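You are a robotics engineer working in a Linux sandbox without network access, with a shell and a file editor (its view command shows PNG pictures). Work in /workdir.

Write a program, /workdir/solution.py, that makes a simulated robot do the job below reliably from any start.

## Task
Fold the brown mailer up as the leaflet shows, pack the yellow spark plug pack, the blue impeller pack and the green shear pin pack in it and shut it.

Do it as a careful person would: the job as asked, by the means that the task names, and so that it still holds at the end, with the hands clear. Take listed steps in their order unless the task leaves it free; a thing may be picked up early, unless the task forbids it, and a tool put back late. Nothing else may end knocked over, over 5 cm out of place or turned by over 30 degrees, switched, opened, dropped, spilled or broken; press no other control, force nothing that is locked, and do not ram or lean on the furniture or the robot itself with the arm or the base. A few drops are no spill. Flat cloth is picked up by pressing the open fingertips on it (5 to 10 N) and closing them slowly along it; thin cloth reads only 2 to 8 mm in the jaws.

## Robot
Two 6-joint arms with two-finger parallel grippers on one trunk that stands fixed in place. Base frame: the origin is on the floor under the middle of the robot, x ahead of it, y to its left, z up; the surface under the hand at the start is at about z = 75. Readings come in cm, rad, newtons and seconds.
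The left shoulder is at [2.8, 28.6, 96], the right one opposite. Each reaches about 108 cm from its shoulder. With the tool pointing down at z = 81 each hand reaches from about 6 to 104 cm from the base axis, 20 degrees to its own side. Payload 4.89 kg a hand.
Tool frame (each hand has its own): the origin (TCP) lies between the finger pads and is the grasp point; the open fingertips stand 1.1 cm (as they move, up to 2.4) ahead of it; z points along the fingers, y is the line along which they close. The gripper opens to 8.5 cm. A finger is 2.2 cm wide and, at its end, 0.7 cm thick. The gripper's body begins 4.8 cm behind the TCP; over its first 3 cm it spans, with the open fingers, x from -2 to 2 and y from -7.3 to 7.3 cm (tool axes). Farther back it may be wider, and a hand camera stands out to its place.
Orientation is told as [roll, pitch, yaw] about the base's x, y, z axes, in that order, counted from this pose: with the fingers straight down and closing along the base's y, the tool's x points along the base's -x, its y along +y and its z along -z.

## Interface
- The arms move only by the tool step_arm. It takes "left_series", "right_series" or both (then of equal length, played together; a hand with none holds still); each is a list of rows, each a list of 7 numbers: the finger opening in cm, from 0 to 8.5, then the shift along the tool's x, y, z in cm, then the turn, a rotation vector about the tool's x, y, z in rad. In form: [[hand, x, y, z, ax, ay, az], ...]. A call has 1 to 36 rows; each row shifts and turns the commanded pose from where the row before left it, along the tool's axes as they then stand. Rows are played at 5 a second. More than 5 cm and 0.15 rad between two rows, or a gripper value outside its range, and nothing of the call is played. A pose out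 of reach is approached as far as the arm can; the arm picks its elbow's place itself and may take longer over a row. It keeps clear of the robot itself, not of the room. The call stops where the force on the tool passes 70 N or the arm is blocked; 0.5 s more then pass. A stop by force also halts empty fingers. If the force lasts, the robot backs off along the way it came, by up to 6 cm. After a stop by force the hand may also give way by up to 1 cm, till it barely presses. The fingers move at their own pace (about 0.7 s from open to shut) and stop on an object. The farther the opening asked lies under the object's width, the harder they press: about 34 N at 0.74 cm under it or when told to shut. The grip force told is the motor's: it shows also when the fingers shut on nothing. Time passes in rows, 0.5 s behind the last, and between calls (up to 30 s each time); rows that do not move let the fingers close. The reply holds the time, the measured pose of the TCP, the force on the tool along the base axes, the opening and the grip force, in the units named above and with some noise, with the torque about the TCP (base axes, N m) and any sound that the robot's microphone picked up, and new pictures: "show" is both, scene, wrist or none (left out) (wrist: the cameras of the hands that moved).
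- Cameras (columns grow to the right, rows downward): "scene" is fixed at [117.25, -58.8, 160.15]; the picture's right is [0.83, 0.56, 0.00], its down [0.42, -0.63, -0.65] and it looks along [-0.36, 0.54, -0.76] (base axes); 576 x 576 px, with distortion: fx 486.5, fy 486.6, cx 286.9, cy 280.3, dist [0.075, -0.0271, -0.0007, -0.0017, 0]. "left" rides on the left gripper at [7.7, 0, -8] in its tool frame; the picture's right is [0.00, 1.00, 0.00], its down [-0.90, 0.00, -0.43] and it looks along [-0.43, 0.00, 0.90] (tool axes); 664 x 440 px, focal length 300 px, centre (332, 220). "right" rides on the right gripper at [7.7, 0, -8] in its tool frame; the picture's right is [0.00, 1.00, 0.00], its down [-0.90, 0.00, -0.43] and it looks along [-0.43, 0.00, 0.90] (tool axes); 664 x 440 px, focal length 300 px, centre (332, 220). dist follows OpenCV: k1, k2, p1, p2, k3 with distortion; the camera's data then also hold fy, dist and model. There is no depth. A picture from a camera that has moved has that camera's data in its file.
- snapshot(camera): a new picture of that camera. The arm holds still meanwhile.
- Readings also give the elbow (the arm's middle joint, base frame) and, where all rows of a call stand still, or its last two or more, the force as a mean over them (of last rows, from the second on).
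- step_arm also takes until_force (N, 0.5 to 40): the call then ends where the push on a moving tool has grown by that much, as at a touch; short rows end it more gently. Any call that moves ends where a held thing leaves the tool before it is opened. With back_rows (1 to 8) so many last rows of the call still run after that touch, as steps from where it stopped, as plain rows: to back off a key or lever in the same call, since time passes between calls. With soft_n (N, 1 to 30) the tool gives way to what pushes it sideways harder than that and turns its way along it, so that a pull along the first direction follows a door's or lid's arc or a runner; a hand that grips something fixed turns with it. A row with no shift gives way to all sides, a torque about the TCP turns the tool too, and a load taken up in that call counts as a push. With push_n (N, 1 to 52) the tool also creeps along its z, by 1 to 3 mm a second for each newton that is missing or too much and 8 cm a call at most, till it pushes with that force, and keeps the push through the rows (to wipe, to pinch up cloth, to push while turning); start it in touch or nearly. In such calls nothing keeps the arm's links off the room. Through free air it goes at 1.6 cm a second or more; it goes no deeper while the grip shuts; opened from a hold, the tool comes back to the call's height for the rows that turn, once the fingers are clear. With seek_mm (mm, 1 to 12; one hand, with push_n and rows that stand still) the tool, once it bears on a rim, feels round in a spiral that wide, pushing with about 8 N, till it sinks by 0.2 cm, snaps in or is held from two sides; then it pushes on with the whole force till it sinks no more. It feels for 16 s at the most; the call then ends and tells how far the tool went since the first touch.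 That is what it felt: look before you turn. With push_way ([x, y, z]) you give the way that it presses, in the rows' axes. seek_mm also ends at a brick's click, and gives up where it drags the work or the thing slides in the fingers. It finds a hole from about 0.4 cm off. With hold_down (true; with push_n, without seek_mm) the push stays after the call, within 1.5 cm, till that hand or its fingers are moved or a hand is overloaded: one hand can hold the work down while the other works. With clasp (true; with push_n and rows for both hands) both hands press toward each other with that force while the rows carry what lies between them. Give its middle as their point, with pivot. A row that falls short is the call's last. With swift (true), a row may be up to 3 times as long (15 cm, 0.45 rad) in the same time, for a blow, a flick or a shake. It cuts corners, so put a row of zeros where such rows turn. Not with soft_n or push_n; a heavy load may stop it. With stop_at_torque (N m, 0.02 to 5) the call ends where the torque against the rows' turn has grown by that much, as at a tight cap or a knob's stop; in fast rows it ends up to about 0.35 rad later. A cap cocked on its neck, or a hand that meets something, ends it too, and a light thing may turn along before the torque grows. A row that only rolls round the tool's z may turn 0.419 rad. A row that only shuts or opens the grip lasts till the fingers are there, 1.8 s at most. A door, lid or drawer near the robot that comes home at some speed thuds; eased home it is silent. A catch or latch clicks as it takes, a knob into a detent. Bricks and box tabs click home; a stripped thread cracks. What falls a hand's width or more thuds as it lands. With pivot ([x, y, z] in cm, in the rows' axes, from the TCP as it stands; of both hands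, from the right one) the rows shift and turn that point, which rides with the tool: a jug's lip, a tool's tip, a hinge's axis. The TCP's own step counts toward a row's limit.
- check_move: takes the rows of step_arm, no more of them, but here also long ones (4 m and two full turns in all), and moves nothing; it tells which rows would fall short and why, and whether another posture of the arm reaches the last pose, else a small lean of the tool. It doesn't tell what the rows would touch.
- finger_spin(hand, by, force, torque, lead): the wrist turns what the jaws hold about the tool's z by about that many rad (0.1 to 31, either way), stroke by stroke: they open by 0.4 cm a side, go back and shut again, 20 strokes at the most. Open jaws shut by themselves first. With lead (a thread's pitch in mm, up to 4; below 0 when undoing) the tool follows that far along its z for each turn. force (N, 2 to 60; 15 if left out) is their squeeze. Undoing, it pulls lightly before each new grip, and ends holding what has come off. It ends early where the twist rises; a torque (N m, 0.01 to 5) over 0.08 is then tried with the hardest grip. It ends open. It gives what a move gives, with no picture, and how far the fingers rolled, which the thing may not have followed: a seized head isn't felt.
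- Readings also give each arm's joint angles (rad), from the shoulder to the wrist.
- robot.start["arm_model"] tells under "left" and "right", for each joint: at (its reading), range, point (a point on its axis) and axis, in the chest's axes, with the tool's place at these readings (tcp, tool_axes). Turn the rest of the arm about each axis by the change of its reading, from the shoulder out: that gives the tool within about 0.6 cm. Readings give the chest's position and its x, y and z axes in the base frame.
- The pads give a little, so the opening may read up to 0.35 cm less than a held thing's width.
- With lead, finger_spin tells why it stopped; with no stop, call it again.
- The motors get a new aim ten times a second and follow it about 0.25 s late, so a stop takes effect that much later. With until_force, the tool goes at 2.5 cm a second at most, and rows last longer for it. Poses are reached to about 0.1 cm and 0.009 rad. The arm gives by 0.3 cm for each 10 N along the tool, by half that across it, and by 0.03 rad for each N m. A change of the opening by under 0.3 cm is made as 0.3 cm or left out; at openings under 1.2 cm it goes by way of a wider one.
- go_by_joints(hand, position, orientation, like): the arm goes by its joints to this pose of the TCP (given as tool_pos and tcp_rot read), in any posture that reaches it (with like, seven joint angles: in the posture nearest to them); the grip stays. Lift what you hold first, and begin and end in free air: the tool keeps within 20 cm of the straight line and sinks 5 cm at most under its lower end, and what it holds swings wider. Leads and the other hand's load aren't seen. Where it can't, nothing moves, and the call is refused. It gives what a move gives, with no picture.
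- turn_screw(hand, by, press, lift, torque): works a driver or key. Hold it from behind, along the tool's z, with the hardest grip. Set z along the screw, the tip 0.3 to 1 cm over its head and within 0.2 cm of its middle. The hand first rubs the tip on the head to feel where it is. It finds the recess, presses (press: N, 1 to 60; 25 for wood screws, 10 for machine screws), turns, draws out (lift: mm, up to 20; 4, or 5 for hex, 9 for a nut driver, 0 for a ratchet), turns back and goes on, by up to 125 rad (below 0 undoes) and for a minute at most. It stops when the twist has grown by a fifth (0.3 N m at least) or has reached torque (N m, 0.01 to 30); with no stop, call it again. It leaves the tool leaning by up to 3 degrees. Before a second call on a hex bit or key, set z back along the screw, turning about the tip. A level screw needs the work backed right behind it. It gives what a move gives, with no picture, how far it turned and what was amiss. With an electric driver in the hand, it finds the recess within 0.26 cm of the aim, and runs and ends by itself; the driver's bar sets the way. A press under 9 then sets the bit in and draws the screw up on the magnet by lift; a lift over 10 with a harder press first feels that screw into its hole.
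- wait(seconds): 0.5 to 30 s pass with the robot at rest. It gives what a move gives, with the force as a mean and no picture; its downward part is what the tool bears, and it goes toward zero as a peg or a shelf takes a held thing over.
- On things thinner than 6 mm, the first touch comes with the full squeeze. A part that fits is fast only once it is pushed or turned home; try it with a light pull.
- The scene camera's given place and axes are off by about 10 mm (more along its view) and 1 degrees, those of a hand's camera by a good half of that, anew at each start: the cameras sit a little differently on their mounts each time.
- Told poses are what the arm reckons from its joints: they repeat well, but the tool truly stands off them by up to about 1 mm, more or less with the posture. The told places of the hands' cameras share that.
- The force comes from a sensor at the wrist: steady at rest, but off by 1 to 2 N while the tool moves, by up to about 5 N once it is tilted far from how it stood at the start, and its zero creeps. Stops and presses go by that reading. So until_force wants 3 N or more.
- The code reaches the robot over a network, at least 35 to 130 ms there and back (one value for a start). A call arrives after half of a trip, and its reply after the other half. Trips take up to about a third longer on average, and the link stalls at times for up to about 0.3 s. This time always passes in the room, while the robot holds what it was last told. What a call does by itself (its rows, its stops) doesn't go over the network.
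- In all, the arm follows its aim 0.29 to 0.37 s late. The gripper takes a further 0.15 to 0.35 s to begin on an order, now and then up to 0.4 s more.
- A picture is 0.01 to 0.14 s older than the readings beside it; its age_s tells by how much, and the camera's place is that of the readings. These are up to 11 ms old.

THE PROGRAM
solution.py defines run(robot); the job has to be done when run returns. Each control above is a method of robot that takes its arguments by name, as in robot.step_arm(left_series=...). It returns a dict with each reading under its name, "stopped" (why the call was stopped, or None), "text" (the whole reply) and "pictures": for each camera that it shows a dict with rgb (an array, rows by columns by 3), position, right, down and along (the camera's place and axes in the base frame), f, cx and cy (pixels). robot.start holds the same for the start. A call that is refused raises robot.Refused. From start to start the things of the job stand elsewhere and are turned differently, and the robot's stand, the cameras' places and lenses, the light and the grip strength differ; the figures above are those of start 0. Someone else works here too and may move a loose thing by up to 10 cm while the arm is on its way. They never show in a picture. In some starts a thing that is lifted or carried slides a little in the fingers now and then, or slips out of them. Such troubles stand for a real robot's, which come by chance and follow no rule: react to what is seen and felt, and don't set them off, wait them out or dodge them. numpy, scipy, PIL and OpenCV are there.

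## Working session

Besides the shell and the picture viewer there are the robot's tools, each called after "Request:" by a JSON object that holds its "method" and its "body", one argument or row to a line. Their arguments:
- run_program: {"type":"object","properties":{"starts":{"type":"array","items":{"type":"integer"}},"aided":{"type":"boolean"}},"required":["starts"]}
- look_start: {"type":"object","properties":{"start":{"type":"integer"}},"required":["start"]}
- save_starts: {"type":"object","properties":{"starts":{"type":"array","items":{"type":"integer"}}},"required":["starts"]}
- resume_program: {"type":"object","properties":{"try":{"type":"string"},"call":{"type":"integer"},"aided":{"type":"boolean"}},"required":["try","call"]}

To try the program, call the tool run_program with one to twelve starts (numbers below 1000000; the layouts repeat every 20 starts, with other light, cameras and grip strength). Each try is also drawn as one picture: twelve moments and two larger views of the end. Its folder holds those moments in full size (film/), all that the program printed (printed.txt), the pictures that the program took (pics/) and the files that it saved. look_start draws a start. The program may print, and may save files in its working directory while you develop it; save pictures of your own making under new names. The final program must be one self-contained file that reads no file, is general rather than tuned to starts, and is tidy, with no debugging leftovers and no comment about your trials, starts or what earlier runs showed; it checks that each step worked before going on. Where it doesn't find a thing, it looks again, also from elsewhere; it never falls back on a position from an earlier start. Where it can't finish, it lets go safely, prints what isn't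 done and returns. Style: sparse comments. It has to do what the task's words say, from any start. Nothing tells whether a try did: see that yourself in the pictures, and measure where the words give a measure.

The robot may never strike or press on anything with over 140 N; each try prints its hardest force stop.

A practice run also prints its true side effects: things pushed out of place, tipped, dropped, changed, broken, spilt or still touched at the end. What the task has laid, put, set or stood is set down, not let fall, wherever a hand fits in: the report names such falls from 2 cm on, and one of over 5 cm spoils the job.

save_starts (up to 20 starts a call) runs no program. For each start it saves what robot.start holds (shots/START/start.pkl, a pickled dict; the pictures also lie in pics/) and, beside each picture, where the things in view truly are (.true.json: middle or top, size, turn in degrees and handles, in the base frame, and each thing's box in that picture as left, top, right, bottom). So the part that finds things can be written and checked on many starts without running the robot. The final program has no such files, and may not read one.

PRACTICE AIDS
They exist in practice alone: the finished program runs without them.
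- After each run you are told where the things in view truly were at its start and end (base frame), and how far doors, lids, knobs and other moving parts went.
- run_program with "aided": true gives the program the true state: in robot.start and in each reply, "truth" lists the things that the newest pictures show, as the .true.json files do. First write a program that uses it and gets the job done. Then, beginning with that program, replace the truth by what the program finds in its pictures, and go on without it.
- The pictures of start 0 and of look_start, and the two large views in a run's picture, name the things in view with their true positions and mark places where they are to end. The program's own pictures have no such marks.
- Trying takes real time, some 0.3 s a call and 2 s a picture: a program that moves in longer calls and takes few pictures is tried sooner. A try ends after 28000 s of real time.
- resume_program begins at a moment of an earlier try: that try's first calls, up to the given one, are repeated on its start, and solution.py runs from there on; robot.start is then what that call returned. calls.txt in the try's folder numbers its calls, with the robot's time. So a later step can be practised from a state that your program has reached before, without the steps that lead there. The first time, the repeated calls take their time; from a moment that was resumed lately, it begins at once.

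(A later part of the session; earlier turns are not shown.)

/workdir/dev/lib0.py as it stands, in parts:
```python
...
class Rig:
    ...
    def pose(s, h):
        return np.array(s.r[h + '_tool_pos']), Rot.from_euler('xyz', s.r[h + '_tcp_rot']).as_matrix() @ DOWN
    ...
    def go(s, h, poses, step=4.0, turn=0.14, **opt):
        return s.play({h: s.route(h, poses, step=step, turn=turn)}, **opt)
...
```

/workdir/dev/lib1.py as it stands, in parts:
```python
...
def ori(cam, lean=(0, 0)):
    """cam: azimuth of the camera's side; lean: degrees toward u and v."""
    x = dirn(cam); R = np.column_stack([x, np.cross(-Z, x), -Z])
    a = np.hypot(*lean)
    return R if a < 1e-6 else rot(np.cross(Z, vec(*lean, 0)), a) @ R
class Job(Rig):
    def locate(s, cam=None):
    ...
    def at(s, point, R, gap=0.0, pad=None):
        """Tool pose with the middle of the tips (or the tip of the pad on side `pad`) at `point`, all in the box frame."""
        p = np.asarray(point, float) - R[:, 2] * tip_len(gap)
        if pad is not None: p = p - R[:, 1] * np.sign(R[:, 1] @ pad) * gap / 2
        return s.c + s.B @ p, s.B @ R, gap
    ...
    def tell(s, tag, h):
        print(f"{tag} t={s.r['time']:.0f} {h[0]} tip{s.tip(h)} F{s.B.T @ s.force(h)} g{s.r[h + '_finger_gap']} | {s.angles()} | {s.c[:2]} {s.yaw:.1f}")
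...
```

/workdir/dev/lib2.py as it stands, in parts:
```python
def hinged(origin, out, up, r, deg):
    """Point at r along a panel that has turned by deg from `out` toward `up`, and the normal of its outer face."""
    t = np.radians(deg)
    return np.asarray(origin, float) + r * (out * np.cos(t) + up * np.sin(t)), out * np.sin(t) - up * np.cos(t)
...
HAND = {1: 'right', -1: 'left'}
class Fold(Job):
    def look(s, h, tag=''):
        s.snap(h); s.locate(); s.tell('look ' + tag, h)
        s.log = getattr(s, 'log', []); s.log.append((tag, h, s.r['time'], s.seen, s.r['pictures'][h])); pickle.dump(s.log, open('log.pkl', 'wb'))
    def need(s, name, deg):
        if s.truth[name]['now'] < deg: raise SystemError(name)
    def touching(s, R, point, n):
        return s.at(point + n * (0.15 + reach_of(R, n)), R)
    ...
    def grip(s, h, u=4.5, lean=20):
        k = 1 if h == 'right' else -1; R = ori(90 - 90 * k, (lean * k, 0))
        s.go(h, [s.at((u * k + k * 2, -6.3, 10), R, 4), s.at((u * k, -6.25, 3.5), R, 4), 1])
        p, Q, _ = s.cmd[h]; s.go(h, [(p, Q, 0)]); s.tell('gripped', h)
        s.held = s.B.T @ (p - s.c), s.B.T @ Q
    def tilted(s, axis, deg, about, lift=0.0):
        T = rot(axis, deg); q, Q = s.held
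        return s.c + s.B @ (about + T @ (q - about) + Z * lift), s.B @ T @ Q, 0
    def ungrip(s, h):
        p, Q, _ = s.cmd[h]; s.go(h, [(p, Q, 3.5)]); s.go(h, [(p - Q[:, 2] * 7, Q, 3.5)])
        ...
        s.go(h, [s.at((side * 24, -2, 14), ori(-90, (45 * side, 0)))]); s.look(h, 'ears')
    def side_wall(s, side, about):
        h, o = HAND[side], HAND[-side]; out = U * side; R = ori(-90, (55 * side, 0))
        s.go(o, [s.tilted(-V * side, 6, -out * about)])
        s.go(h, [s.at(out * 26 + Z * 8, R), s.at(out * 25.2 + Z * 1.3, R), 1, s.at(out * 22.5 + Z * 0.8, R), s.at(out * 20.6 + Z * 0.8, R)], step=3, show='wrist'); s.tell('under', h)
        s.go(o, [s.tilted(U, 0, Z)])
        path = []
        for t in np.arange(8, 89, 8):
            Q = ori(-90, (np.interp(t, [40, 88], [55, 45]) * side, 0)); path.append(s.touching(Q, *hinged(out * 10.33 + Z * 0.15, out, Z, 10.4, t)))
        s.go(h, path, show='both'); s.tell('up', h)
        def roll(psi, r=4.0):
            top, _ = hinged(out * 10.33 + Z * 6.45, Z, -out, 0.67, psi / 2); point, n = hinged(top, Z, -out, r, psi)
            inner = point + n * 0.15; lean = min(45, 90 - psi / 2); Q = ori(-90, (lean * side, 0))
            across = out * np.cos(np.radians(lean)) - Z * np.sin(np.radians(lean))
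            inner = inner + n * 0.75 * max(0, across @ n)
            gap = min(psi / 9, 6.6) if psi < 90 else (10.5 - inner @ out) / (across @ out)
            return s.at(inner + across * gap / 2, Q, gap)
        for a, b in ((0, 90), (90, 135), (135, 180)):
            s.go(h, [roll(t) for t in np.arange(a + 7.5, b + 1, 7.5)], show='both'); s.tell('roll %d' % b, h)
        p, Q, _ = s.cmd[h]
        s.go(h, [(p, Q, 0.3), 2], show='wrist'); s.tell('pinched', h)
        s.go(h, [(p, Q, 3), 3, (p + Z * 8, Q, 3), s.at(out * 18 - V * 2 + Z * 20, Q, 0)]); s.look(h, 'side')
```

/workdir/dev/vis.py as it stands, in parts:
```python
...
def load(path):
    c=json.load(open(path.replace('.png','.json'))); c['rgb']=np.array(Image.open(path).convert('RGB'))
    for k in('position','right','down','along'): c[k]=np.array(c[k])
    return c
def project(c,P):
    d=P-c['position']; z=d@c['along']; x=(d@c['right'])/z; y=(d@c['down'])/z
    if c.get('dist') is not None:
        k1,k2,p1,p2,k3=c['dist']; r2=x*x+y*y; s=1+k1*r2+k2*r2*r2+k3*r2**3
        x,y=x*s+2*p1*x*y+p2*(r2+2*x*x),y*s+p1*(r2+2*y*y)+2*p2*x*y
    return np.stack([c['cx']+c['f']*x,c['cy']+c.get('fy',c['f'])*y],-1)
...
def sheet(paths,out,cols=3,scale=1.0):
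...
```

View /workdir/v/s.png

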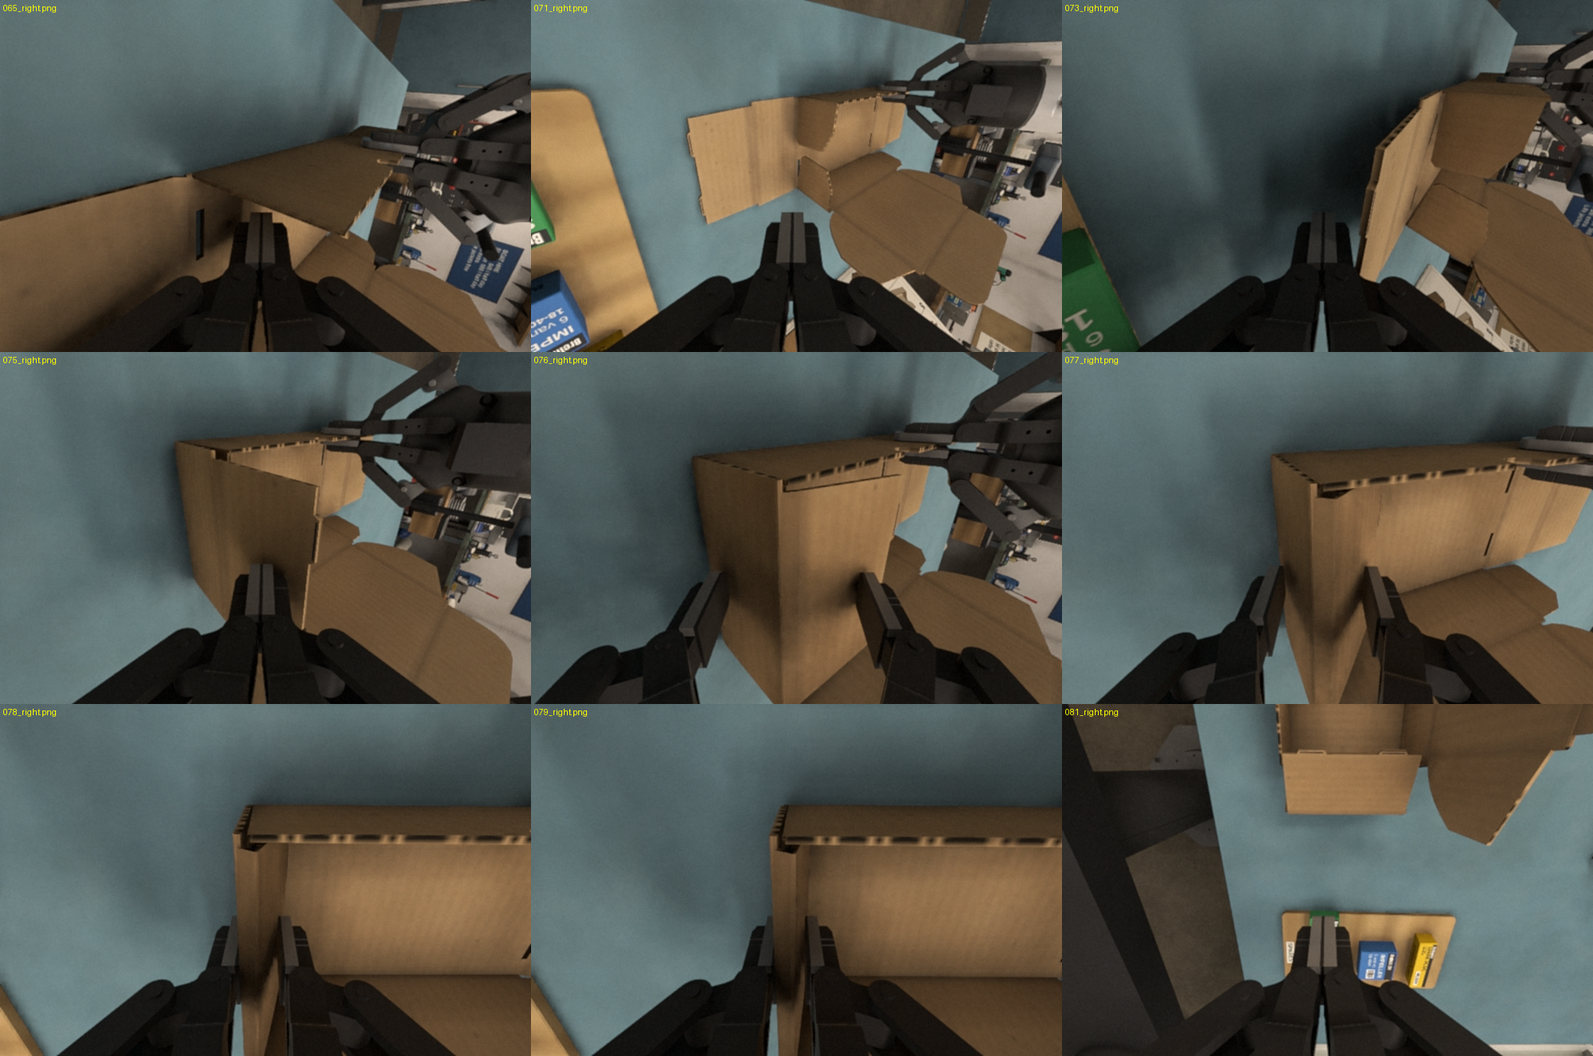

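```bash
cd /workdir
python3 - <<'EOF'
s=open('dev/lib2.py').read()
a=s.index("    def side_wall(")
new='''    def side_wall(s, side, about):
        h, o = HAND[side], HAND[-side]; out = U * side; R = ori(-90, (45 * side, 0))
        s.go(o, [s.tilted(-V * side, np.degrees(6.6 / (about + 23.5)), -out * about)])
        s.go(h, [s.at(out * 26 + Z * 9, R), s.at(out * 25 + Z * 3, R), 1, s.at(out * 20 + Z * 3, R)], step=3, show='wrist'); s.tell('under', h)
        s.go(o, [s.tilted(U, 0, Z)])
        path = [s.touching(R, *hinged(out * 10.33 + Z * 0.15, out, Z, 10.2, t)) for t in np.arange(24, 89, 8)]
        s.go(h, path); s.tell('up', h)
        def roll(psi):
            r = np.interp(psi, [60, 180], [3.8, 5.0])
            top, _ = hinged(out * 10.33 + Z * 6.45, Z, -out, 0.67, psi / 2); point, n = hinged(top, Z, -out, r, psi)
            inner = point + n * 0.15; lean = min(45, 90 - psi / 2); Q = ori(-90, (lean * side, 0))
            across = out * np.cos(np.radians(lean)) - Z * np.sin(np.radians(lean))
            inner = inner + n * 0.75 * max(0, across @ n)
            gap = min(psi / 9, 6.6) if psi < 90 else (10.5 - inner @ out) / (across @ out)
            return s.at(inner + across * gap / 2, Q, gap)
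        for a, b in ((0, 90), (90, 135), (135, 165), (165, 180)):
            s.go(h, [roll(t) for t in np.arange(a + 7.5, b + 1, 7.5)], show='wrist'); s.tell('roll %d' % b, h)
        p, Q, _ = s.cmd[h]
        s.go(h, [(p, Q, 0.3), 2], show='wrist'); s.tell('pinched', h)
        s.go(h, [(p - Z * 0.3, Q, 0.3), 2], show='wrist'); s.tell('pushed', h)
        s.go(h, [(p, Q, 3), 3, (p + Z * 8, Q, 3), s.at(out * 12 - V * 2 + Z * 16, Q, 0)]); s.look(h, 'side')
'''
open('dev/lib2.py','w').write(s[:a]+new)
EOF
cat > dev/e15.py <<'EOF'
def run(robot):
    g = Fold(robot); g.locate('right')
    p, Q = g.pose('left'); g.held = g.B.T @ (p - g.c), g.B.T @ Q; g.cmd['left'] = (p, Q, 0)
    try:
        g.side_wall(1, 20)
    except SystemError as e: print('failed', e)
EOF
cat dev/lib0.py dev/lib1.py dev/lib2.py dev/e15.py > solution.py
```

```text
(no output)
```

Request:
{"method": "resume_program", "body": {
  "try": "runs/029_start2",
  "call": 51,
  "aided": true
}}

```text
start 2: the program ran to its end; ended at 164 s after 13 calls; force stops 0; side effects: spares front is still touched; picture: runs/030_start2/film.png
truly, at the start (base frame, cm): brown mailer middle [46.3, 17.7, 75.1], turned -74.0 degrees; yellow spark plug pack middle [59.5, -17.5, 77.1], turned -91.0 degrees; brown mailer inside top [46.6, 17.8, 75.3], turned -74.0 degrees; blue impeller pack middle [52.5, -17.4, 77.2], turned -91.0 degrees; green shear pin pack middle [44.5, -17.2, 76.9], turned -91.0 degrees; brown mailer lid middle [64.0, 22.9, 75.1], turned to -0.0 degrees (shut 90.0, open 0.0); brown mailer tuck flap middle [72.4, 25.4, 75.1], turned to -0.0 degrees (shut 90.0, open 0.0); spares board middle [51.0, -17.3, 75.4], turned -91.0 degrees; mailer leaflet middle [91.1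, 19.5, 88.3], turned -93.0 degrees; brown mailer right lid wing middle [67.3, 11.9, 75.1], turned to 0.0 degrees (shut 90.0, open 0.0); brown mailer left lid wing middle [60.8, 34.0, 75.1], turned to 0.0 degrees (shut 90.0, open 0.0); brown mailer back wall middle [55.2, 20.3, 75.1], turned to -0.0 degrees (shut 90.0, open 0.0); used spark plug middle [62.4, -49.5, 79.4], turned 180.0 degrees; used spark plug middle [66.0, -49.5, 79.4], turned 180.0 degrees; brown mailer right back ear middle [58.6, 8.1, 75.1], turned to 0.0 degrees (shut 90.0, open 0.0); brown mailer left back ear middle [51.5, 32.5, 75.1], turned to 0.0 degrees (shut 90.0, open 0.0)
truly, at the end (base frame, cm): brown mailer middle [46.8, 20.1, 75.2], turned -90.0 degrees; yellow spark plug pack middle [59.5, -17.5, 77.1], turned -91.0 degrees; brown mailer inside top [47.2, 20.1, 75.3], turned -90.0 degrees; blue impeller pack middle [52.5, -17.4, 77.2], turned -91.0 degrees; green shear pin pack middle [44.5, -17.2, 76.9], turned -91.0 degrees; brown mailer front wall middle [40.6, 20.1, 78.3], turned to 90.2 degrees (shut 90.0, open 0.0); brown mailer left front ear middle [40.2, 32.8, 78.2], turned to -8.2 degrees (shut 90.0, open 0.0); brown mailer left outer wall middle [46.7, 33.6, 75.2], turned to 0.4 degrees (shut 90.0, open 0.0); brown mailer right lid wing middle [55.7, 8.6, 87.3], turned to 1.3 degrees (shut 90.0, open 0.0); brown mailer back wall middle [53.7, 20.1, 78.3], turned to 76.7 degrees (shut 90.0, open 0.0); brown mailer left wall top middle [46.7, 37.1, 75.2], turned to 0.6 degrees (shut 90.0, open 0.0); brown mailer right front ear middle [43.4, 10.0, 78.2], turned to 88.2 degrees (shut 90.0, open 0.0); brown mailer left back ear middle [54.0, 32.8, 78.0], turned to -9.0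 degrees (shut 90.0, open 0.0); brown mailer right back ear middle [51.0, 9.9, 78.7], turned to 84.8 degrees (shut 90.0, open 0.0); brown mailer lid middle [55.7, 20.1, 87.2], turned to 0.3 degrees (shut 90.0, open 0.0); brown mailer left lid wing middle [55.6, 31.7, 87.3], turned to 1.1 degrees (shut 90.0, open 0.0)
truly, parts that move: brown mailer lid turns from 90 (shut) to 0 (open) degrees: -0 at the start, -0 to 9.7 on the way, 0.3 at the end; brown mailer tuck flap turns from 90 (shut) to 0 (open) degrees: -0 at the start, -0 to -0 on the way, 0 at the end; brown mailer right lid wing turns from 90 (shut) to 0 (open) degrees: 0 at the start, 0 to 2.1 on the way, 1.3 at the end; brown mailer left lid wing turns from 90 (shut) to 0 (open) degrees: 0 at the start, 0 to 1.2 on the way, 1.1 at the end; brown mailer back wall turns from 90 (shut) to 0 (open) degrees: -0 at the start, -0 to 88.6 on the way, 76.7 at the end; brown mailer right back ear turns from 90 (shut) to 0 (open) degrees: 0 at the start, -22.6 to 144.5 on the way, 84.8 at the end; brown mailer left back ear turns from 90 (shut) to 0 (open) degrees: 0 at the start, -22.6 to 0.3 on the way, -9 at the end; brown mailer front wall turns from 90 (shut) to 0 (open) degrees: 89.9 at the start, 84.6 to 95.4 on the way, 90.2 at the end
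under t=144 r tip[19.95  0.01  3.05] F[ 1.7 -1.1  0.9] g0.0 | backwall=77 frontwall=87 Lbackear=-9 Lfrontear=-8 Louterwall=1 Lwalltop=1 Rbackear=85 Rfrontear=88 Rlidwing=1 | [46.57 19.99] -90.0
up t=148 r tip[11.35 -0.04 10.38] F[ 1.7 -0.4  1.2] g0.0 | backwall=77 frontwall=91 Lbackear=-9 Lfrontear=-8 Lwalltop=1 Rbackear=85 Rfrontear=88 Rlidwing=1 Routerwall=0 | [46.57 19.99] -90.0
roll 90 t=151 r tip[ 8.1  -0.08  4.81] F[ 1.8 -0.7  1.4] g6.63 | backwall=77 frontwall=90 Lfrontear=-8 Lwalltop=1 Rbackear=85 Rfrontear=88 Rlidwing=1 Routerwall=0 | [46.57 19.99] -90.0
roll 135 t=153 r tip[ 8.38 -0.09  2.79] F[0.6 0.3 0.7] g4.4 | backwall=77 frontwall=90 Lfrontear=-8 Lwalltop=1 Rbackear=85 Rfrontear=88 Rlidwing=1 Routerwall=0 | [46.57 19.99] -90.0
roll 165 t=154 r tip[ 9.34 -0.09  1.83] F[0.3 0.2 0.4] g2.29 | backwall=77 frontwall=90 Lfrontear=-8 Lwalltop=1 Rbackear=85 Rfrontear=88 Rlidwing=1 Routerwall=0 | [46.57 19.99] -90.0
roll 180 t=156 r tip[ 9.94 -0.07  1.5 ] F[-0.5  0.2 -0.2] g0.96 | backwall=77 frontwall=90 Lbackear=-9 Lfrontear=-8 Lwalltop=1 Rbackear=86 Rfrontear=88 Rlidwing=1 Routerwall=0 | [46.57 19.99] -90.0
pinched t=158 r tip[ 9.93 -0.09  1.54] F[-0.4 -2.4 -0.2] g0.31 | backwall=77 frontwall=90 Lbackear=-9 Lfrontear=-8 Lwalltop=1 Rbackear=90 Rfrontear=90 Rlidwing=1 Routerwall=0 | [46.57 19.99] -90.0
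pushed t=160 r tip[ 9.9  -0.08  1.53] F[-0.3 -1.1  5.2] g0.28 | backwall=77 frontwall=90 Lbackear=-9 Lfrontear=-8 Lwalltop=1 Rbackear=90 Rfrontear=90 Rlidwing=1 Routerwall=0 | [46.57 19.99] -90.0
look side t=164 r tip[12.09 -2.24 16.04] F[-0.4  0.7 -0.4] g0.0 | backwall=77 frontwall=90 Lbackear=-9 Lfrontear=-8 Llidwing=1 Lwalltop=1 Rbackear=85 Rfrontear=88 Rlidwing=1 | [46.75 20.09] -90.0
```

```bash
cd /workdir; ls runs/030_start2/pics | grep png | tr '\n' ' '; ls runs/030_start2/film; python3 -c "
import sys; sys.path.insert(0,'dev')
from vis import *
import glob
p=sorted(glob.glob('runs/030_start2/pics/*right.png'))
f=sorted(glob.glob('runs/030_start2/film/*.png'))
sheet(p[-8:-6]+f[1:3],'v/s.png',2,0.9)"
```

```text
074_right.png 075_right.png 077_right.png 081_right.png 082_right.png 083_right.png 084_right.png 086_right.png 087_right.png 089_right.png 00_49s.png
01_57s.png
02_69s.png
03_77s.png
04_85s.png
05_102s.png
06_108s.png
07_122s.png
08_130s.png
09_139s.png
10_156s.png
11_164s.png
```

View /workdir/v/s.png

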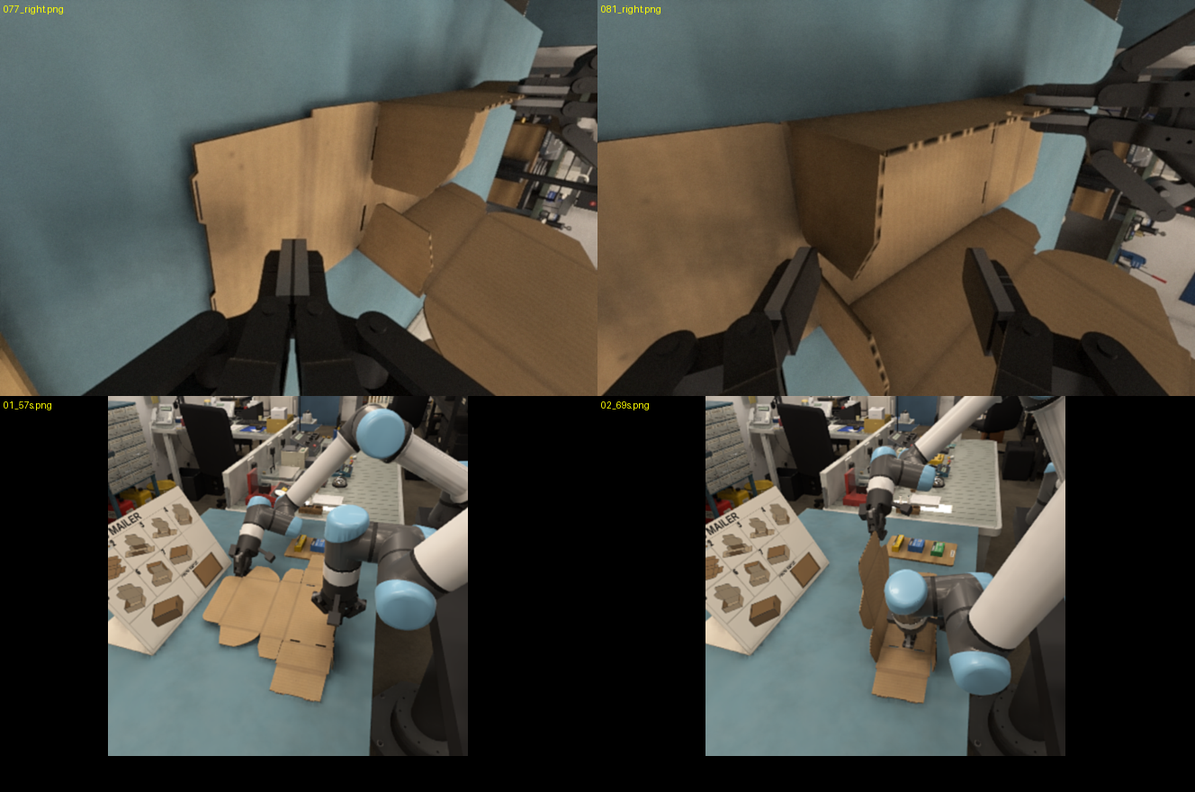

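```bash
cd /workdir; cat > /tmp/a.py <<'EOF'
import sys; sys.path.insert(0,'dev')
from vis import *
from scipy.spatial.transform import Rotation as Rot
out=[]
for f,deg in (('runs/029_start2/pics/073_right.png',6),('runs/030_start2/pics/077_right.png',8.7)):
    c=load(f); im=c['rgb'].copy()
    B=Rot.from_euler('z',-90,degrees=True).as_matrix(); C=np.array([46.57,19.99,75])
    P=np.array([(10.33,-6.25,.3),(16.63,-6.25,.3),(16.63,-5.8,.3),(23.2,-5.5,.3),(23.2,5.5,.3),(16.63,6.25,.3),(10.33,6.25,.3),(10.33,-6.25,.3),(10.33,-6.15,6.4),(-10.33,-6.15,6.4)])
    for d,col in ((0,(255,0,0)),(deg,(0,255,0))):
        T=Rot.from_rotvec(np.array([0,-1,0])*np.radians(d)).as_matrix(); a=np.array([-20,0,0])
        q=project(c,C+((P-a)@T.T+a)@B.T); cv2.polylines(im,[q.astype(np.int32)],False,col,1)
    out.append(im)
Image.fromarray(np.hstack(out)).save('v/s.png')
EOF
python3 /tmp/a.py
```

```text
(no output)
```

View /workdir/v/s.png

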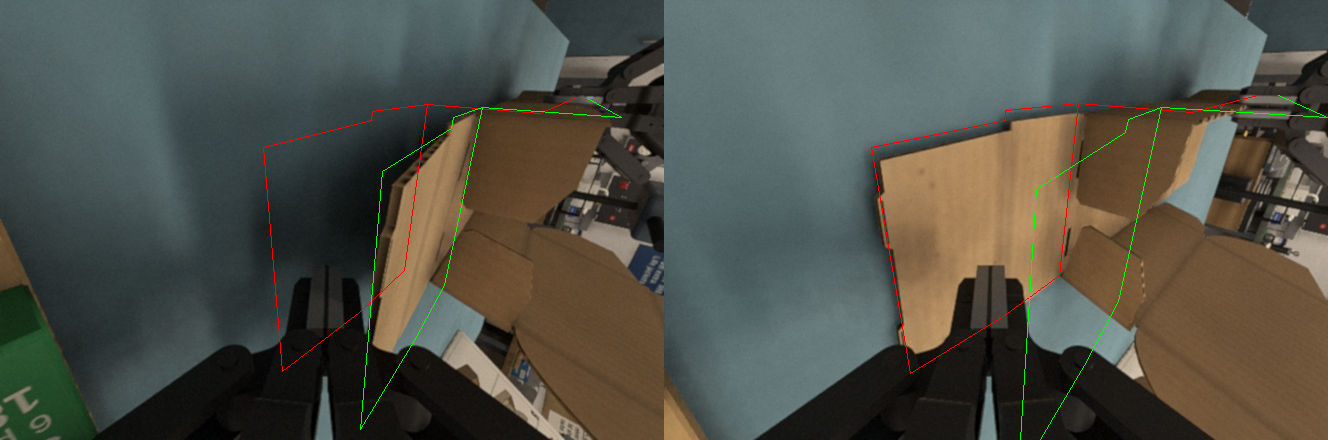

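```bash
cd /workdir; python3 - <<'EOF'
s=open('dev/lib2.py').read()
s=s.replace("""-out * about)])
        s.go(h, [s.at(out * 26 + Z * 9, R), s.at(out * 25 + Z * 3, R), 1, s.at(out * 20 + Z * 3, R)], step=3, show='wrist'); s.tell('under', h)
""","""-out * about)], show='both'); s.tell('rolled', o); print(s.r['text'][:600])
        s.go(h, [s.at(out * 26 + Z * 9, R), s.at(out * 25 + Z * 3, R)], show='wrist'); s.tell('beside', h); s.tell('   ', o); print({k: v['centre'] for k, v in s.seen.items() if 'wall' in k})
        s.go(h, [s.at(out * 20 + Z * 3, R)], step=3, show='wrist'); s.tell('under', h); print({k: v['centre'] for k, v in s.seen.items() if 'wall' in k})
""")
s=s.replace("s.go(h, path); s.tell('up', h)","s.go(h, path, show='wrist'); s.tell('up', h); s.need(HAND[side] + ' outer wall', 60)")
open('dev/lib2.py','w').write(s)
EOF
cat dev/lib0.py dev/lib1.py dev/lib2.py dev/e15.py > solution.py
```

```text
(no output)
```

Request:
{"method": "resume_program", "body": {
  "try": "runs/029_start2",
  "call": 51,
  "aided": true
}}

```text
start 2: the program ran to its end; ended at 148 s after 6 calls; force stops 0; side effects: spares front is still touched; picture: runs/031_start2/film.png
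truly, at the start (base frame, cm): brown mailer middle [46.3, 17.7, 75.1], turned -74.0 degrees; yellow spark plug pack middle [59.5, -17.5, 77.1], turned -91.0 degrees; brown mailer inside top [46.6, 17.8, 75.3], turned -74.0 degrees; blue impeller pack middle [52.5, -17.4, 77.2], turned -91.0 degrees; green shear pin pack middle [44.5, -17.2, 76.9], turned -91.0 degrees; brown mailer lid middle [64.0, 22.9, 75.1], turned to -0.0 degrees (shut 90.0, open 0.0); brown mailer tuck flap middle [72.4, 25.4, 75.1], turned to -0.0 degrees (shut 90.0, open 0.0); spares board middle [51.0, -17.3, 75.4], turned -91.0 degrees; mailer leaflet middle [91.1, 19.5, 88.3], turned -93.0 degrees; brown mailer right lid wing middle [67.3, 11.9, 75.1], turned to 0.0 degrees (shut 90.0, open 0.0); brown mailer left lid wing middle [60.8, 34.0, 75.1], turned to 0.0 degrees (shut 90.0, open 0.0); brown mailer back wall middle [55.2, 20.3, 75.1], turned to -0.0 degrees (shut 90.0, open 0.0); used spark plug middle [62.4, -49.5, 79.4], turned 180.0 degrees; used spark plug middle [66.0, -49.5, 79.4], turned 180.0 degrees; brown mailer right back ear middle [58.6, 8.1, 75.1], turned to 0.0 degrees (shut 90.0, open 0.0); brown mailer left back ear middle [51.5, 32.5, 75.1], turned to 0.0 degrees (shut 90.0, open 0.0)
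truly, at the end (base frame, cm): brown mailer middle [46.8, 20.1, 75.2], turned -90.0 degrees; yellow spark plug pack middle [59.5, -17.5, 77.1], turned -91.0 degrees; brown mailer inside top [47.2, 20.1, 75.3], turned -90.0 degrees; blue impeller pack middle [52.5, -17.4, 77.2], turned -91.0 degrees; brown mailer front wall middle [40.6, 20.1, 78.3], turned to 90.2 degrees (shut 90.0, open 0.0); brown mailer left front ear middle [40.2, 32.8, 78.2], turned to -8.2 degrees (shut 90.0, open 0.0); brown mailer right lid wing middle [55.7, 8.6, 87.3], turned to 1.3 degrees (shut 90.0, open 0.0); brown mailer right back ear middle [51.0, 9.9, 78.7], turned to 84.6 degrees (shut 90.0, open 0.0); brown mailer right front ear middle [43.4, 10.0, 78.2], turned to 88.0 degrees (shut 90.0, open 0.0); brown mailer right outer wall middle [46.8, 6.6, 75.2], turned to 0.6 degrees (shut 90.0, open 0.0); brown mailer left outer wall middle [46.7, 33.6, 75.2], turned to 0.4 degrees (shut 90.0, open 0.0); brown mailer right wall top middle [46.8, 3.1, 75.2], turned to -0.1 degrees (shut 90.0, open 0.0); brown mailer right inner wall middle [46.9, -0.3, 75.3], turned to -0.1 degrees (shut 90.0, open 0.0); brown mailer back wall middle [53.6, 20.1, 78.3], turned to 76.9 degrees (shut 90.0, open 0.0); brown mailer left wall top middle [46.7, 37.1, 75.2], turned to 0.5 degrees (shut 90.0, open 0.0); brown mailer left back ear middle [53.9, 32.8, 78.0], turned to -9.1 degrees (shut 90.0, open 0.0)
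truly, parts that move: brown mailer lid turns from 90 (shut) to 0 (open) degrees: -0 at the start, -0 to 0.8 on the way, 0.4 at the end; brown mailer tuck flap turns from 90 (shut) to 0 (open) degrees: -0 at the start, -0 to -0 on the way, -0 at the end; brown mailer right lid wing turns from 90 (shut) to 0 (open) degrees: 0 at the start, 0 to 1.4 on the way, 1.3 at the end; brown mailer left lid wing turns from 90 (shut) to 0 (open) degrees: 0 at the start, 0 to 1.1 on the way, 1.1 at the end; brown mailer back wall turns from 90 (shut) to 0 (open) degrees: -0 at the start, -0 to 77.6 on the way, 76.9 at the end; brown mailer right back ear turns from 90 (shut) to 0 (open) degrees: 0 at the start, 0 to 84.7 on the way, 84.6 at the end; brown mailer left back ear turns from 90 (shut) to 0 (open) degrees: 0 at the start, -9.2 to 0 on the way, -9.1 at the end; brown mailer front wall turns from 90 (shut) to 0 (open) degrees: 89.8 at the start, 87.2 to 90.3 on the way, 90.2 at the end
rolled t=142 l tip[-5.03 -6.14  5.67] F[ 0.7  0.3 -1.4] g0.31 | backwall=77 frontwall=87 Lbackear=-9 Lfrontear=-8 Linnerwall=1 Llidwing=1 Louterwall=1 Lwalltop=0 Rfrontear=88 | [46.57 19.99] -90.0
time: 141.6
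left_tool_pos: [40.43, 26.19, 82.81]
left_tcp_rot: [0.0, -0.501, -1.569]
left_contact_force: [0.3, -0.7, -1.4]
left_wrist_torque: [-0.01, 0.02, 0.01]
left_finger_gap: 0.31
left_finger_force: 26.8
left_joint angles: [-0.276, 0.021, 0.0, 2.55, 2.423, 1.091, -1.881]
left_elbow: [7.11, 41.6, 138.48]
right_tool_pos: [44.54, -5.85, 90.69]
right_tcp_rot: [0.782, 0.0, 0.0]
right_contact_force: [-0.7, -1.5, 1.2]
right_wrist_torque: [0.09, -0.03, 0.0]
right_finger_gap: 0.0
right_finger_force: 25.0
right_joint angles: [0.143, 0.176, 0.0, 2.321, 2.639, 0.798, 0.199]
right_elbow: [13.3, -40.2, 
beside t=143 r tip[24.99  0.02  3.12] F[ 2.3 -0.4  1.9] g0.0 | backwall=77 frontwall=87 Lbackear=-9 Lfrontear=-8 Louterwall=1 Lwalltop=0 Rfrontear=88 | [46.57 19.99] -90.0
    t=143 l tip[-5.03 -6.14  5.65] F[ 0.6  0.1 -1.2] g0.31 | backwall=77 frontwall=87 Lbackear=-9 Lfrontear=-8 Louterwall=1 Lwalltop=0 Rfrontear=88 | [46.57 19.99] -90.0
{'front wall': [40.5, 20.4, 78.7], 'right inner wall': [46.7, 0.0, 75.4], 'right wall top': [46.7, 3.4, 75.4], 'left outer wall': [46.6, 33.9, 75.4], 'right outer wall': [46.7, 6.9, 75.4], 'left wall top': [46.6, 37.4, 75.4], 'back wall': [53.6, 20.5, 78.2]}
under t=144 r tip[19.94 -0.01  3.07] F[ 1.9 -0.6  1.3] g0.0 | backwall=77 frontwall=87 Lfrontear=-8 Louterwall=1 Lwalltop=0 Rbackear=85 Rfrontear=88 Rlidwing=1 | [46.57 19.99] -90.0
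{'right inner wall': [46.7, 0.0, 75.4], 'right wall top': [46.7, 3.4, 75.4], 'front wall': [40.5, 20.4, 78.7], 'right outer wall': [46.7, 6.9, 75.4], 'left outer wall': [46.6, 33.9, 75.4], 'left wall top': [46.6, 37.4, 75.4], 'back wall': [53.6, 20.5, 78.2]}
up t=148 r tip[11.38 -0.04 10.44] F[ 2.  -0.6  1. ] g0.0 | backwall=77 frontwall=90 Lfrontear=-8 Lwalltop=0 Rbackear=85 Rfrontear=88 Rlidwing=1 Routerwall=1 | [46.57 19.99] -90.0
failed right outer wall
```

```bash
cd /workdir
python3 - <<'EOF'
s=open('dev/lib2.py').read()
a=s.index("        s.go(o, [s.tilted(-V * side, np.degrees"); b=s.index("        s.go(o, [s.tilted(U, 0, Z)])\n        path")
s=s[:a]+'''        for attempt in range(3):
            s.go(o, [s.tilted(-V * side, np.degrees(6.6 / (about + 23.5)), -out * about)], step=1)
            s.go(h, [s.at(out * 26 + Z * 10, R)], show='wrist'); z = s.truth[h + ' inner wall']['centre'][2] - 75; print('flap', z)
            if z > 4.5: break
            s.go(o, [s.tilted(U, 0, Z)], step=1); s.ungrip(o); s.grip(o)
        s.go(h, [s.at(out * 25 + Z * 3, R), 1, s.at(out * 20 + Z * 3, R)], step=3)
'''+s[b:]
open('dev/lib2.py','w').write(s)
EOF
cat dev/lib0.py dev/lib1.py dev/lib2.py dev/e15.py > solution.py
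```

```text
(no output)
```

Request:
{"method": "resume_program", "body": {
  "try": "runs/029_start2",
  "call": 51,
  "aided": true
}}

```text
start 2: the program ran to its end; ended at 176 s after 21 calls; force stops 0; side effects: spares front is still touched; picture: runs/032_start2/film.png
truly, at the start (base frame, cm): brown mailer middle [46.3, 17.7, 75.1], turned -74.0 degrees; yellow spark plug pack middle [59.5, -17.5, 77.1], turned -91.0 degrees; brown mailer inside top [46.6, 17.8, 75.3], turned -74.0 degrees; blue impeller pack middle [52.5, -17.4, 77.2], turned -91.0 degrees; green shear pin pack middle [44.5, -17.2, 76.9], turned -91.0 degrees; brown mailer lid middle [64.0, 22.9, 75.1], turned to -0.0 degrees (shut 90.0, open 0.0); brown mailer tuck flap middle [72.4, 25.4, 75.1], turned to -0.0 degrees (shut 90.0, open 0.0); spares board middle [51.0, -17.3, 75.4], turned -91.0 degrees; mailer leaflet middle [91.1, 19.5, 88.3], turned -93.0 degrees; brown mailer right lid wing middle [67.3, 11.9, 75.1], turned to 0.0 degrees (shut 90.0, open 0.0); brown mailer left lid wing middle [60.8, 34.0, 75.1], turned to 0.0 degrees (shut 90.0, open 0.0); brown mailer back wall middle [55.2, 20.3, 75.1], turned to -0.0 degrees (shut 90.0, open 0.0); used spark plug middle [62.4, -49.5, 79.4], turned 180.0 degrees; used spark plug middle [66.0, -49.5, 79.4], turned 180.0 degrees; brown mailer right back ear middle [58.6, 8.1, 75.1], turned to 0.0 degrees (shut 90.0, open 0.0); brown mailer left back ear middle [51.5, 32.5, 75.1], turned to 0.0 degrees (shut 90.0, open 0.0)
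truly, at the end (base frame, cm): brown mailer middle [46.5, 20.0, 75.2], turned -90.0 degrees; yellow spark plug pack middle [59.5, -17.5, 77.1], turned -91.0 degrees; brown mailer inside top [46.9, 20.0, 75.4], turned -90.0 degrees; blue impeller pack middle [52.5, -17.4, 77.2], turned -91.0 degrees; green shear pin pack middle [44.5, -17.2, 76.9], turned -91.0 degrees; brown mailer front wall middle [40.4, 20.0, 78.4], turned to 89.4 degrees (shut 90.0, open 0.0); brown mailer left front ear middle [40.0, 32.8, 78.3], turned to -8.2 degrees (shut 90.0, open 0.0); brown mailer right inner wall middle [46.6, 8.4, 82.2], turned to 69.3 degrees (shut 90.0, open 0.0); brown mailer right lid wing middle [54.6, 8.5, 87.4], turned to 1.3 degrees (shut 90.0, open 0.0); brown mailer left outer wall middle [46.5, 33.5, 75.2], turned to 0.5 degrees (shut 90.0, open 0.0); brown mailer back wall middle [53.2, 20.0, 78.3], turned to 81.3 degrees (shut 90.0, open 0.0); brown mailer left wall top middle [46.5, 37.0, 75.3], turned to 1.2 degrees (shut 90.0, open 0.0); brown mailer right front ear middle [43.1, 10.0, 78.3], turned to 88.2 degrees (shut 90.0, open 0.0); brown mailer left back ear middle [53.5, 32.8, 78.1], turned to -7.7 degrees (shut 90.0, open 0.0); brown mailer right outer wall middle [46.5, 7.7, 77.7], turned to 51.3 degrees (shut 90.0, open 0.0); brown mailer right back ear middle [50.4, 9.8, 78.6], turned to 84.8 degrees (shut 90.0, open 0.0)
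truly, parts that move: brown mailer lid turns from 90 (shut) to 0 (open) degrees: -0 at the start, -0 to 0.8 on the way, 0.3 at the end; brown mailer tuck flap turns from 90 (shut) to 0 (open) degrees: -0 at the start, -0 to -0 on the way, -0 at the end; brown mailer right lid wing turns from 90 (shut) to 0 (open) degrees: 0 at the start, 0 to 1.3 on the way, 1.3 at the end; brown mailer left lid wing turns from 90 (shut) to 0 (open) degrees: 0 at the start, 0 to 1.1 on the way, 1.1 at the end; brown mailer back wall turns from 90 (shut) to 0 (open) degrees: -0 at the start, -0 to 82 on the way, 81.3 at the end; brown mailer right back ear turns from 90 (shut) to 0 (open) degrees: 0 at the start, 0 to 99.4 on the way, 84.8 at the end; brown mailer left back ear turns from 90 (shut) to 0 (open) degrees: 0 at the start, -9.2 to 0 on the way, -7.7 at the end; brown mailer front wall turns from 90 (shut) to 0 (open) degrees: 89.8 at the start, 83.2 to 90.6 on the way, 89.4 at the end
flap 0.4000000000000057
gripped t=151 l tip[-4.47 -6.33  3.33] F[ 0.1  0.5 -1.1] g0.28 | backwall=76 frontwall=90 Lbackear=-9 Lfrontear=-8 Linnerwall=1 Lwalltop=1 Rfrontear=88 | [46.57 19.99] -90.0
flap 5.799999999999997
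up t=159 r tip[11.37 -0.01 10.45] F[ 2.8 -0.3  1. ] g0.0 | backwall=76 frontwall=90 Lbackear=-8 Lfrontear=-8 Louterwall=1 Lwalltop=1 Rbackear=88 Rfrontear=89 Rinnerwall=5 Rlidwing=1 Routerwall=83 Rwalltop=6 | [46.57 19.99] -90.0
roll 90 t=162 r tip[ 8.07 -0.    4.85] F[ 3.3 -1.8  4.1] g6.67 | backwall=77 frontwall=90 Lfrontear=-8 Louterwall=1 Lwalltop=1 Rbackear=99 Rfrontear=90 Rinnerwall=17 Rlidwing=1 Routerwall=90 Rwalltop=66 | [46.57 19.99] -90.0
  stopped: stopped in row 6 (right hand): the held thing left the tool; the commanded pose is now the measured one
roll 135 t=164 r tip[ 8.29 -0.05  3.2 ] F[ 2.8 -0.1  0.9] g4.65 | backwall=77 frontwall=90 Lfrontear=-8 Louterwall=1 Lwalltop=1 Rbackear=89 Rfrontear=89 Rinnerwall=80 Rlidwing=1 Routerwall=88 Rwalltop=49 | [46.57 19.99] -90.0
roll 165 t=166 r tip[9.04 0.15 2.54] F[-3.3 -2.6 16.1] g2.85 | backwall=78 frontwall=90 Lfrontear=-8 Louterwall=1 Lwalltop=1 Rbackear=89 Rfrontear=90 Rinnerwall=110 Rlidwing=1 Routerwall=89 Rwalltop=44 | [46.57 19.99] -90.0
roll 180 t=168 r tip[9.59 0.16 2.27] F[-7.7 -0.7 14.8] g1.92 | backwall=79 frontwall=90 Lfrontear=-8 Louterwall=1 Lwalltop=1 Rbackear=90 Rfrontear=90 Rinnerwall=116 Rlidwing=1 Routerwall=90 Rwalltop=50 | [46.57 19.99] -90.0
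pinched t=170 r tip[9.84 0.14 2.07] F[-0.6 -2.2 13.7] g1.4 | backwall=80 frontwall=90 Lfrontear=-8 Louterwall=1 Lwalltop=1 Rbackear=90 Rfrontear=90 Rinnerwall=117 Rlidwing=1 Routerwall=90 Rwalltop=56 | [46.57 19.99] -90.0
pushed t=172 r tip[10.03  0.14  1.9 ] F[ 2.7 -1.3 16.8] g0.93 | backwall=82 frontwall=90 Lfrontear=-8 Louterwall=1 Lwalltop=1 Rbackear=90 Rfrontear=90 Rinnerwall=120 Rlidwing=1 Routerwall=90 Rwalltop=59 | [46.57 19.99] -90.0
look side t=176 r tip[12.03 -1.83 15.95] F[ 0.4  0.2 -0.3] g0.0 | backwall=81 frontwall=89 Lbackear=-8 Lfrontear=-8 Louterwall=0 Lwalltop=1 Rfrontear=88 Rinnerwall=69 Rlidwing=1 Routerwall=51 Rwalltop=32 | [46.52 20.02] -90.0
```

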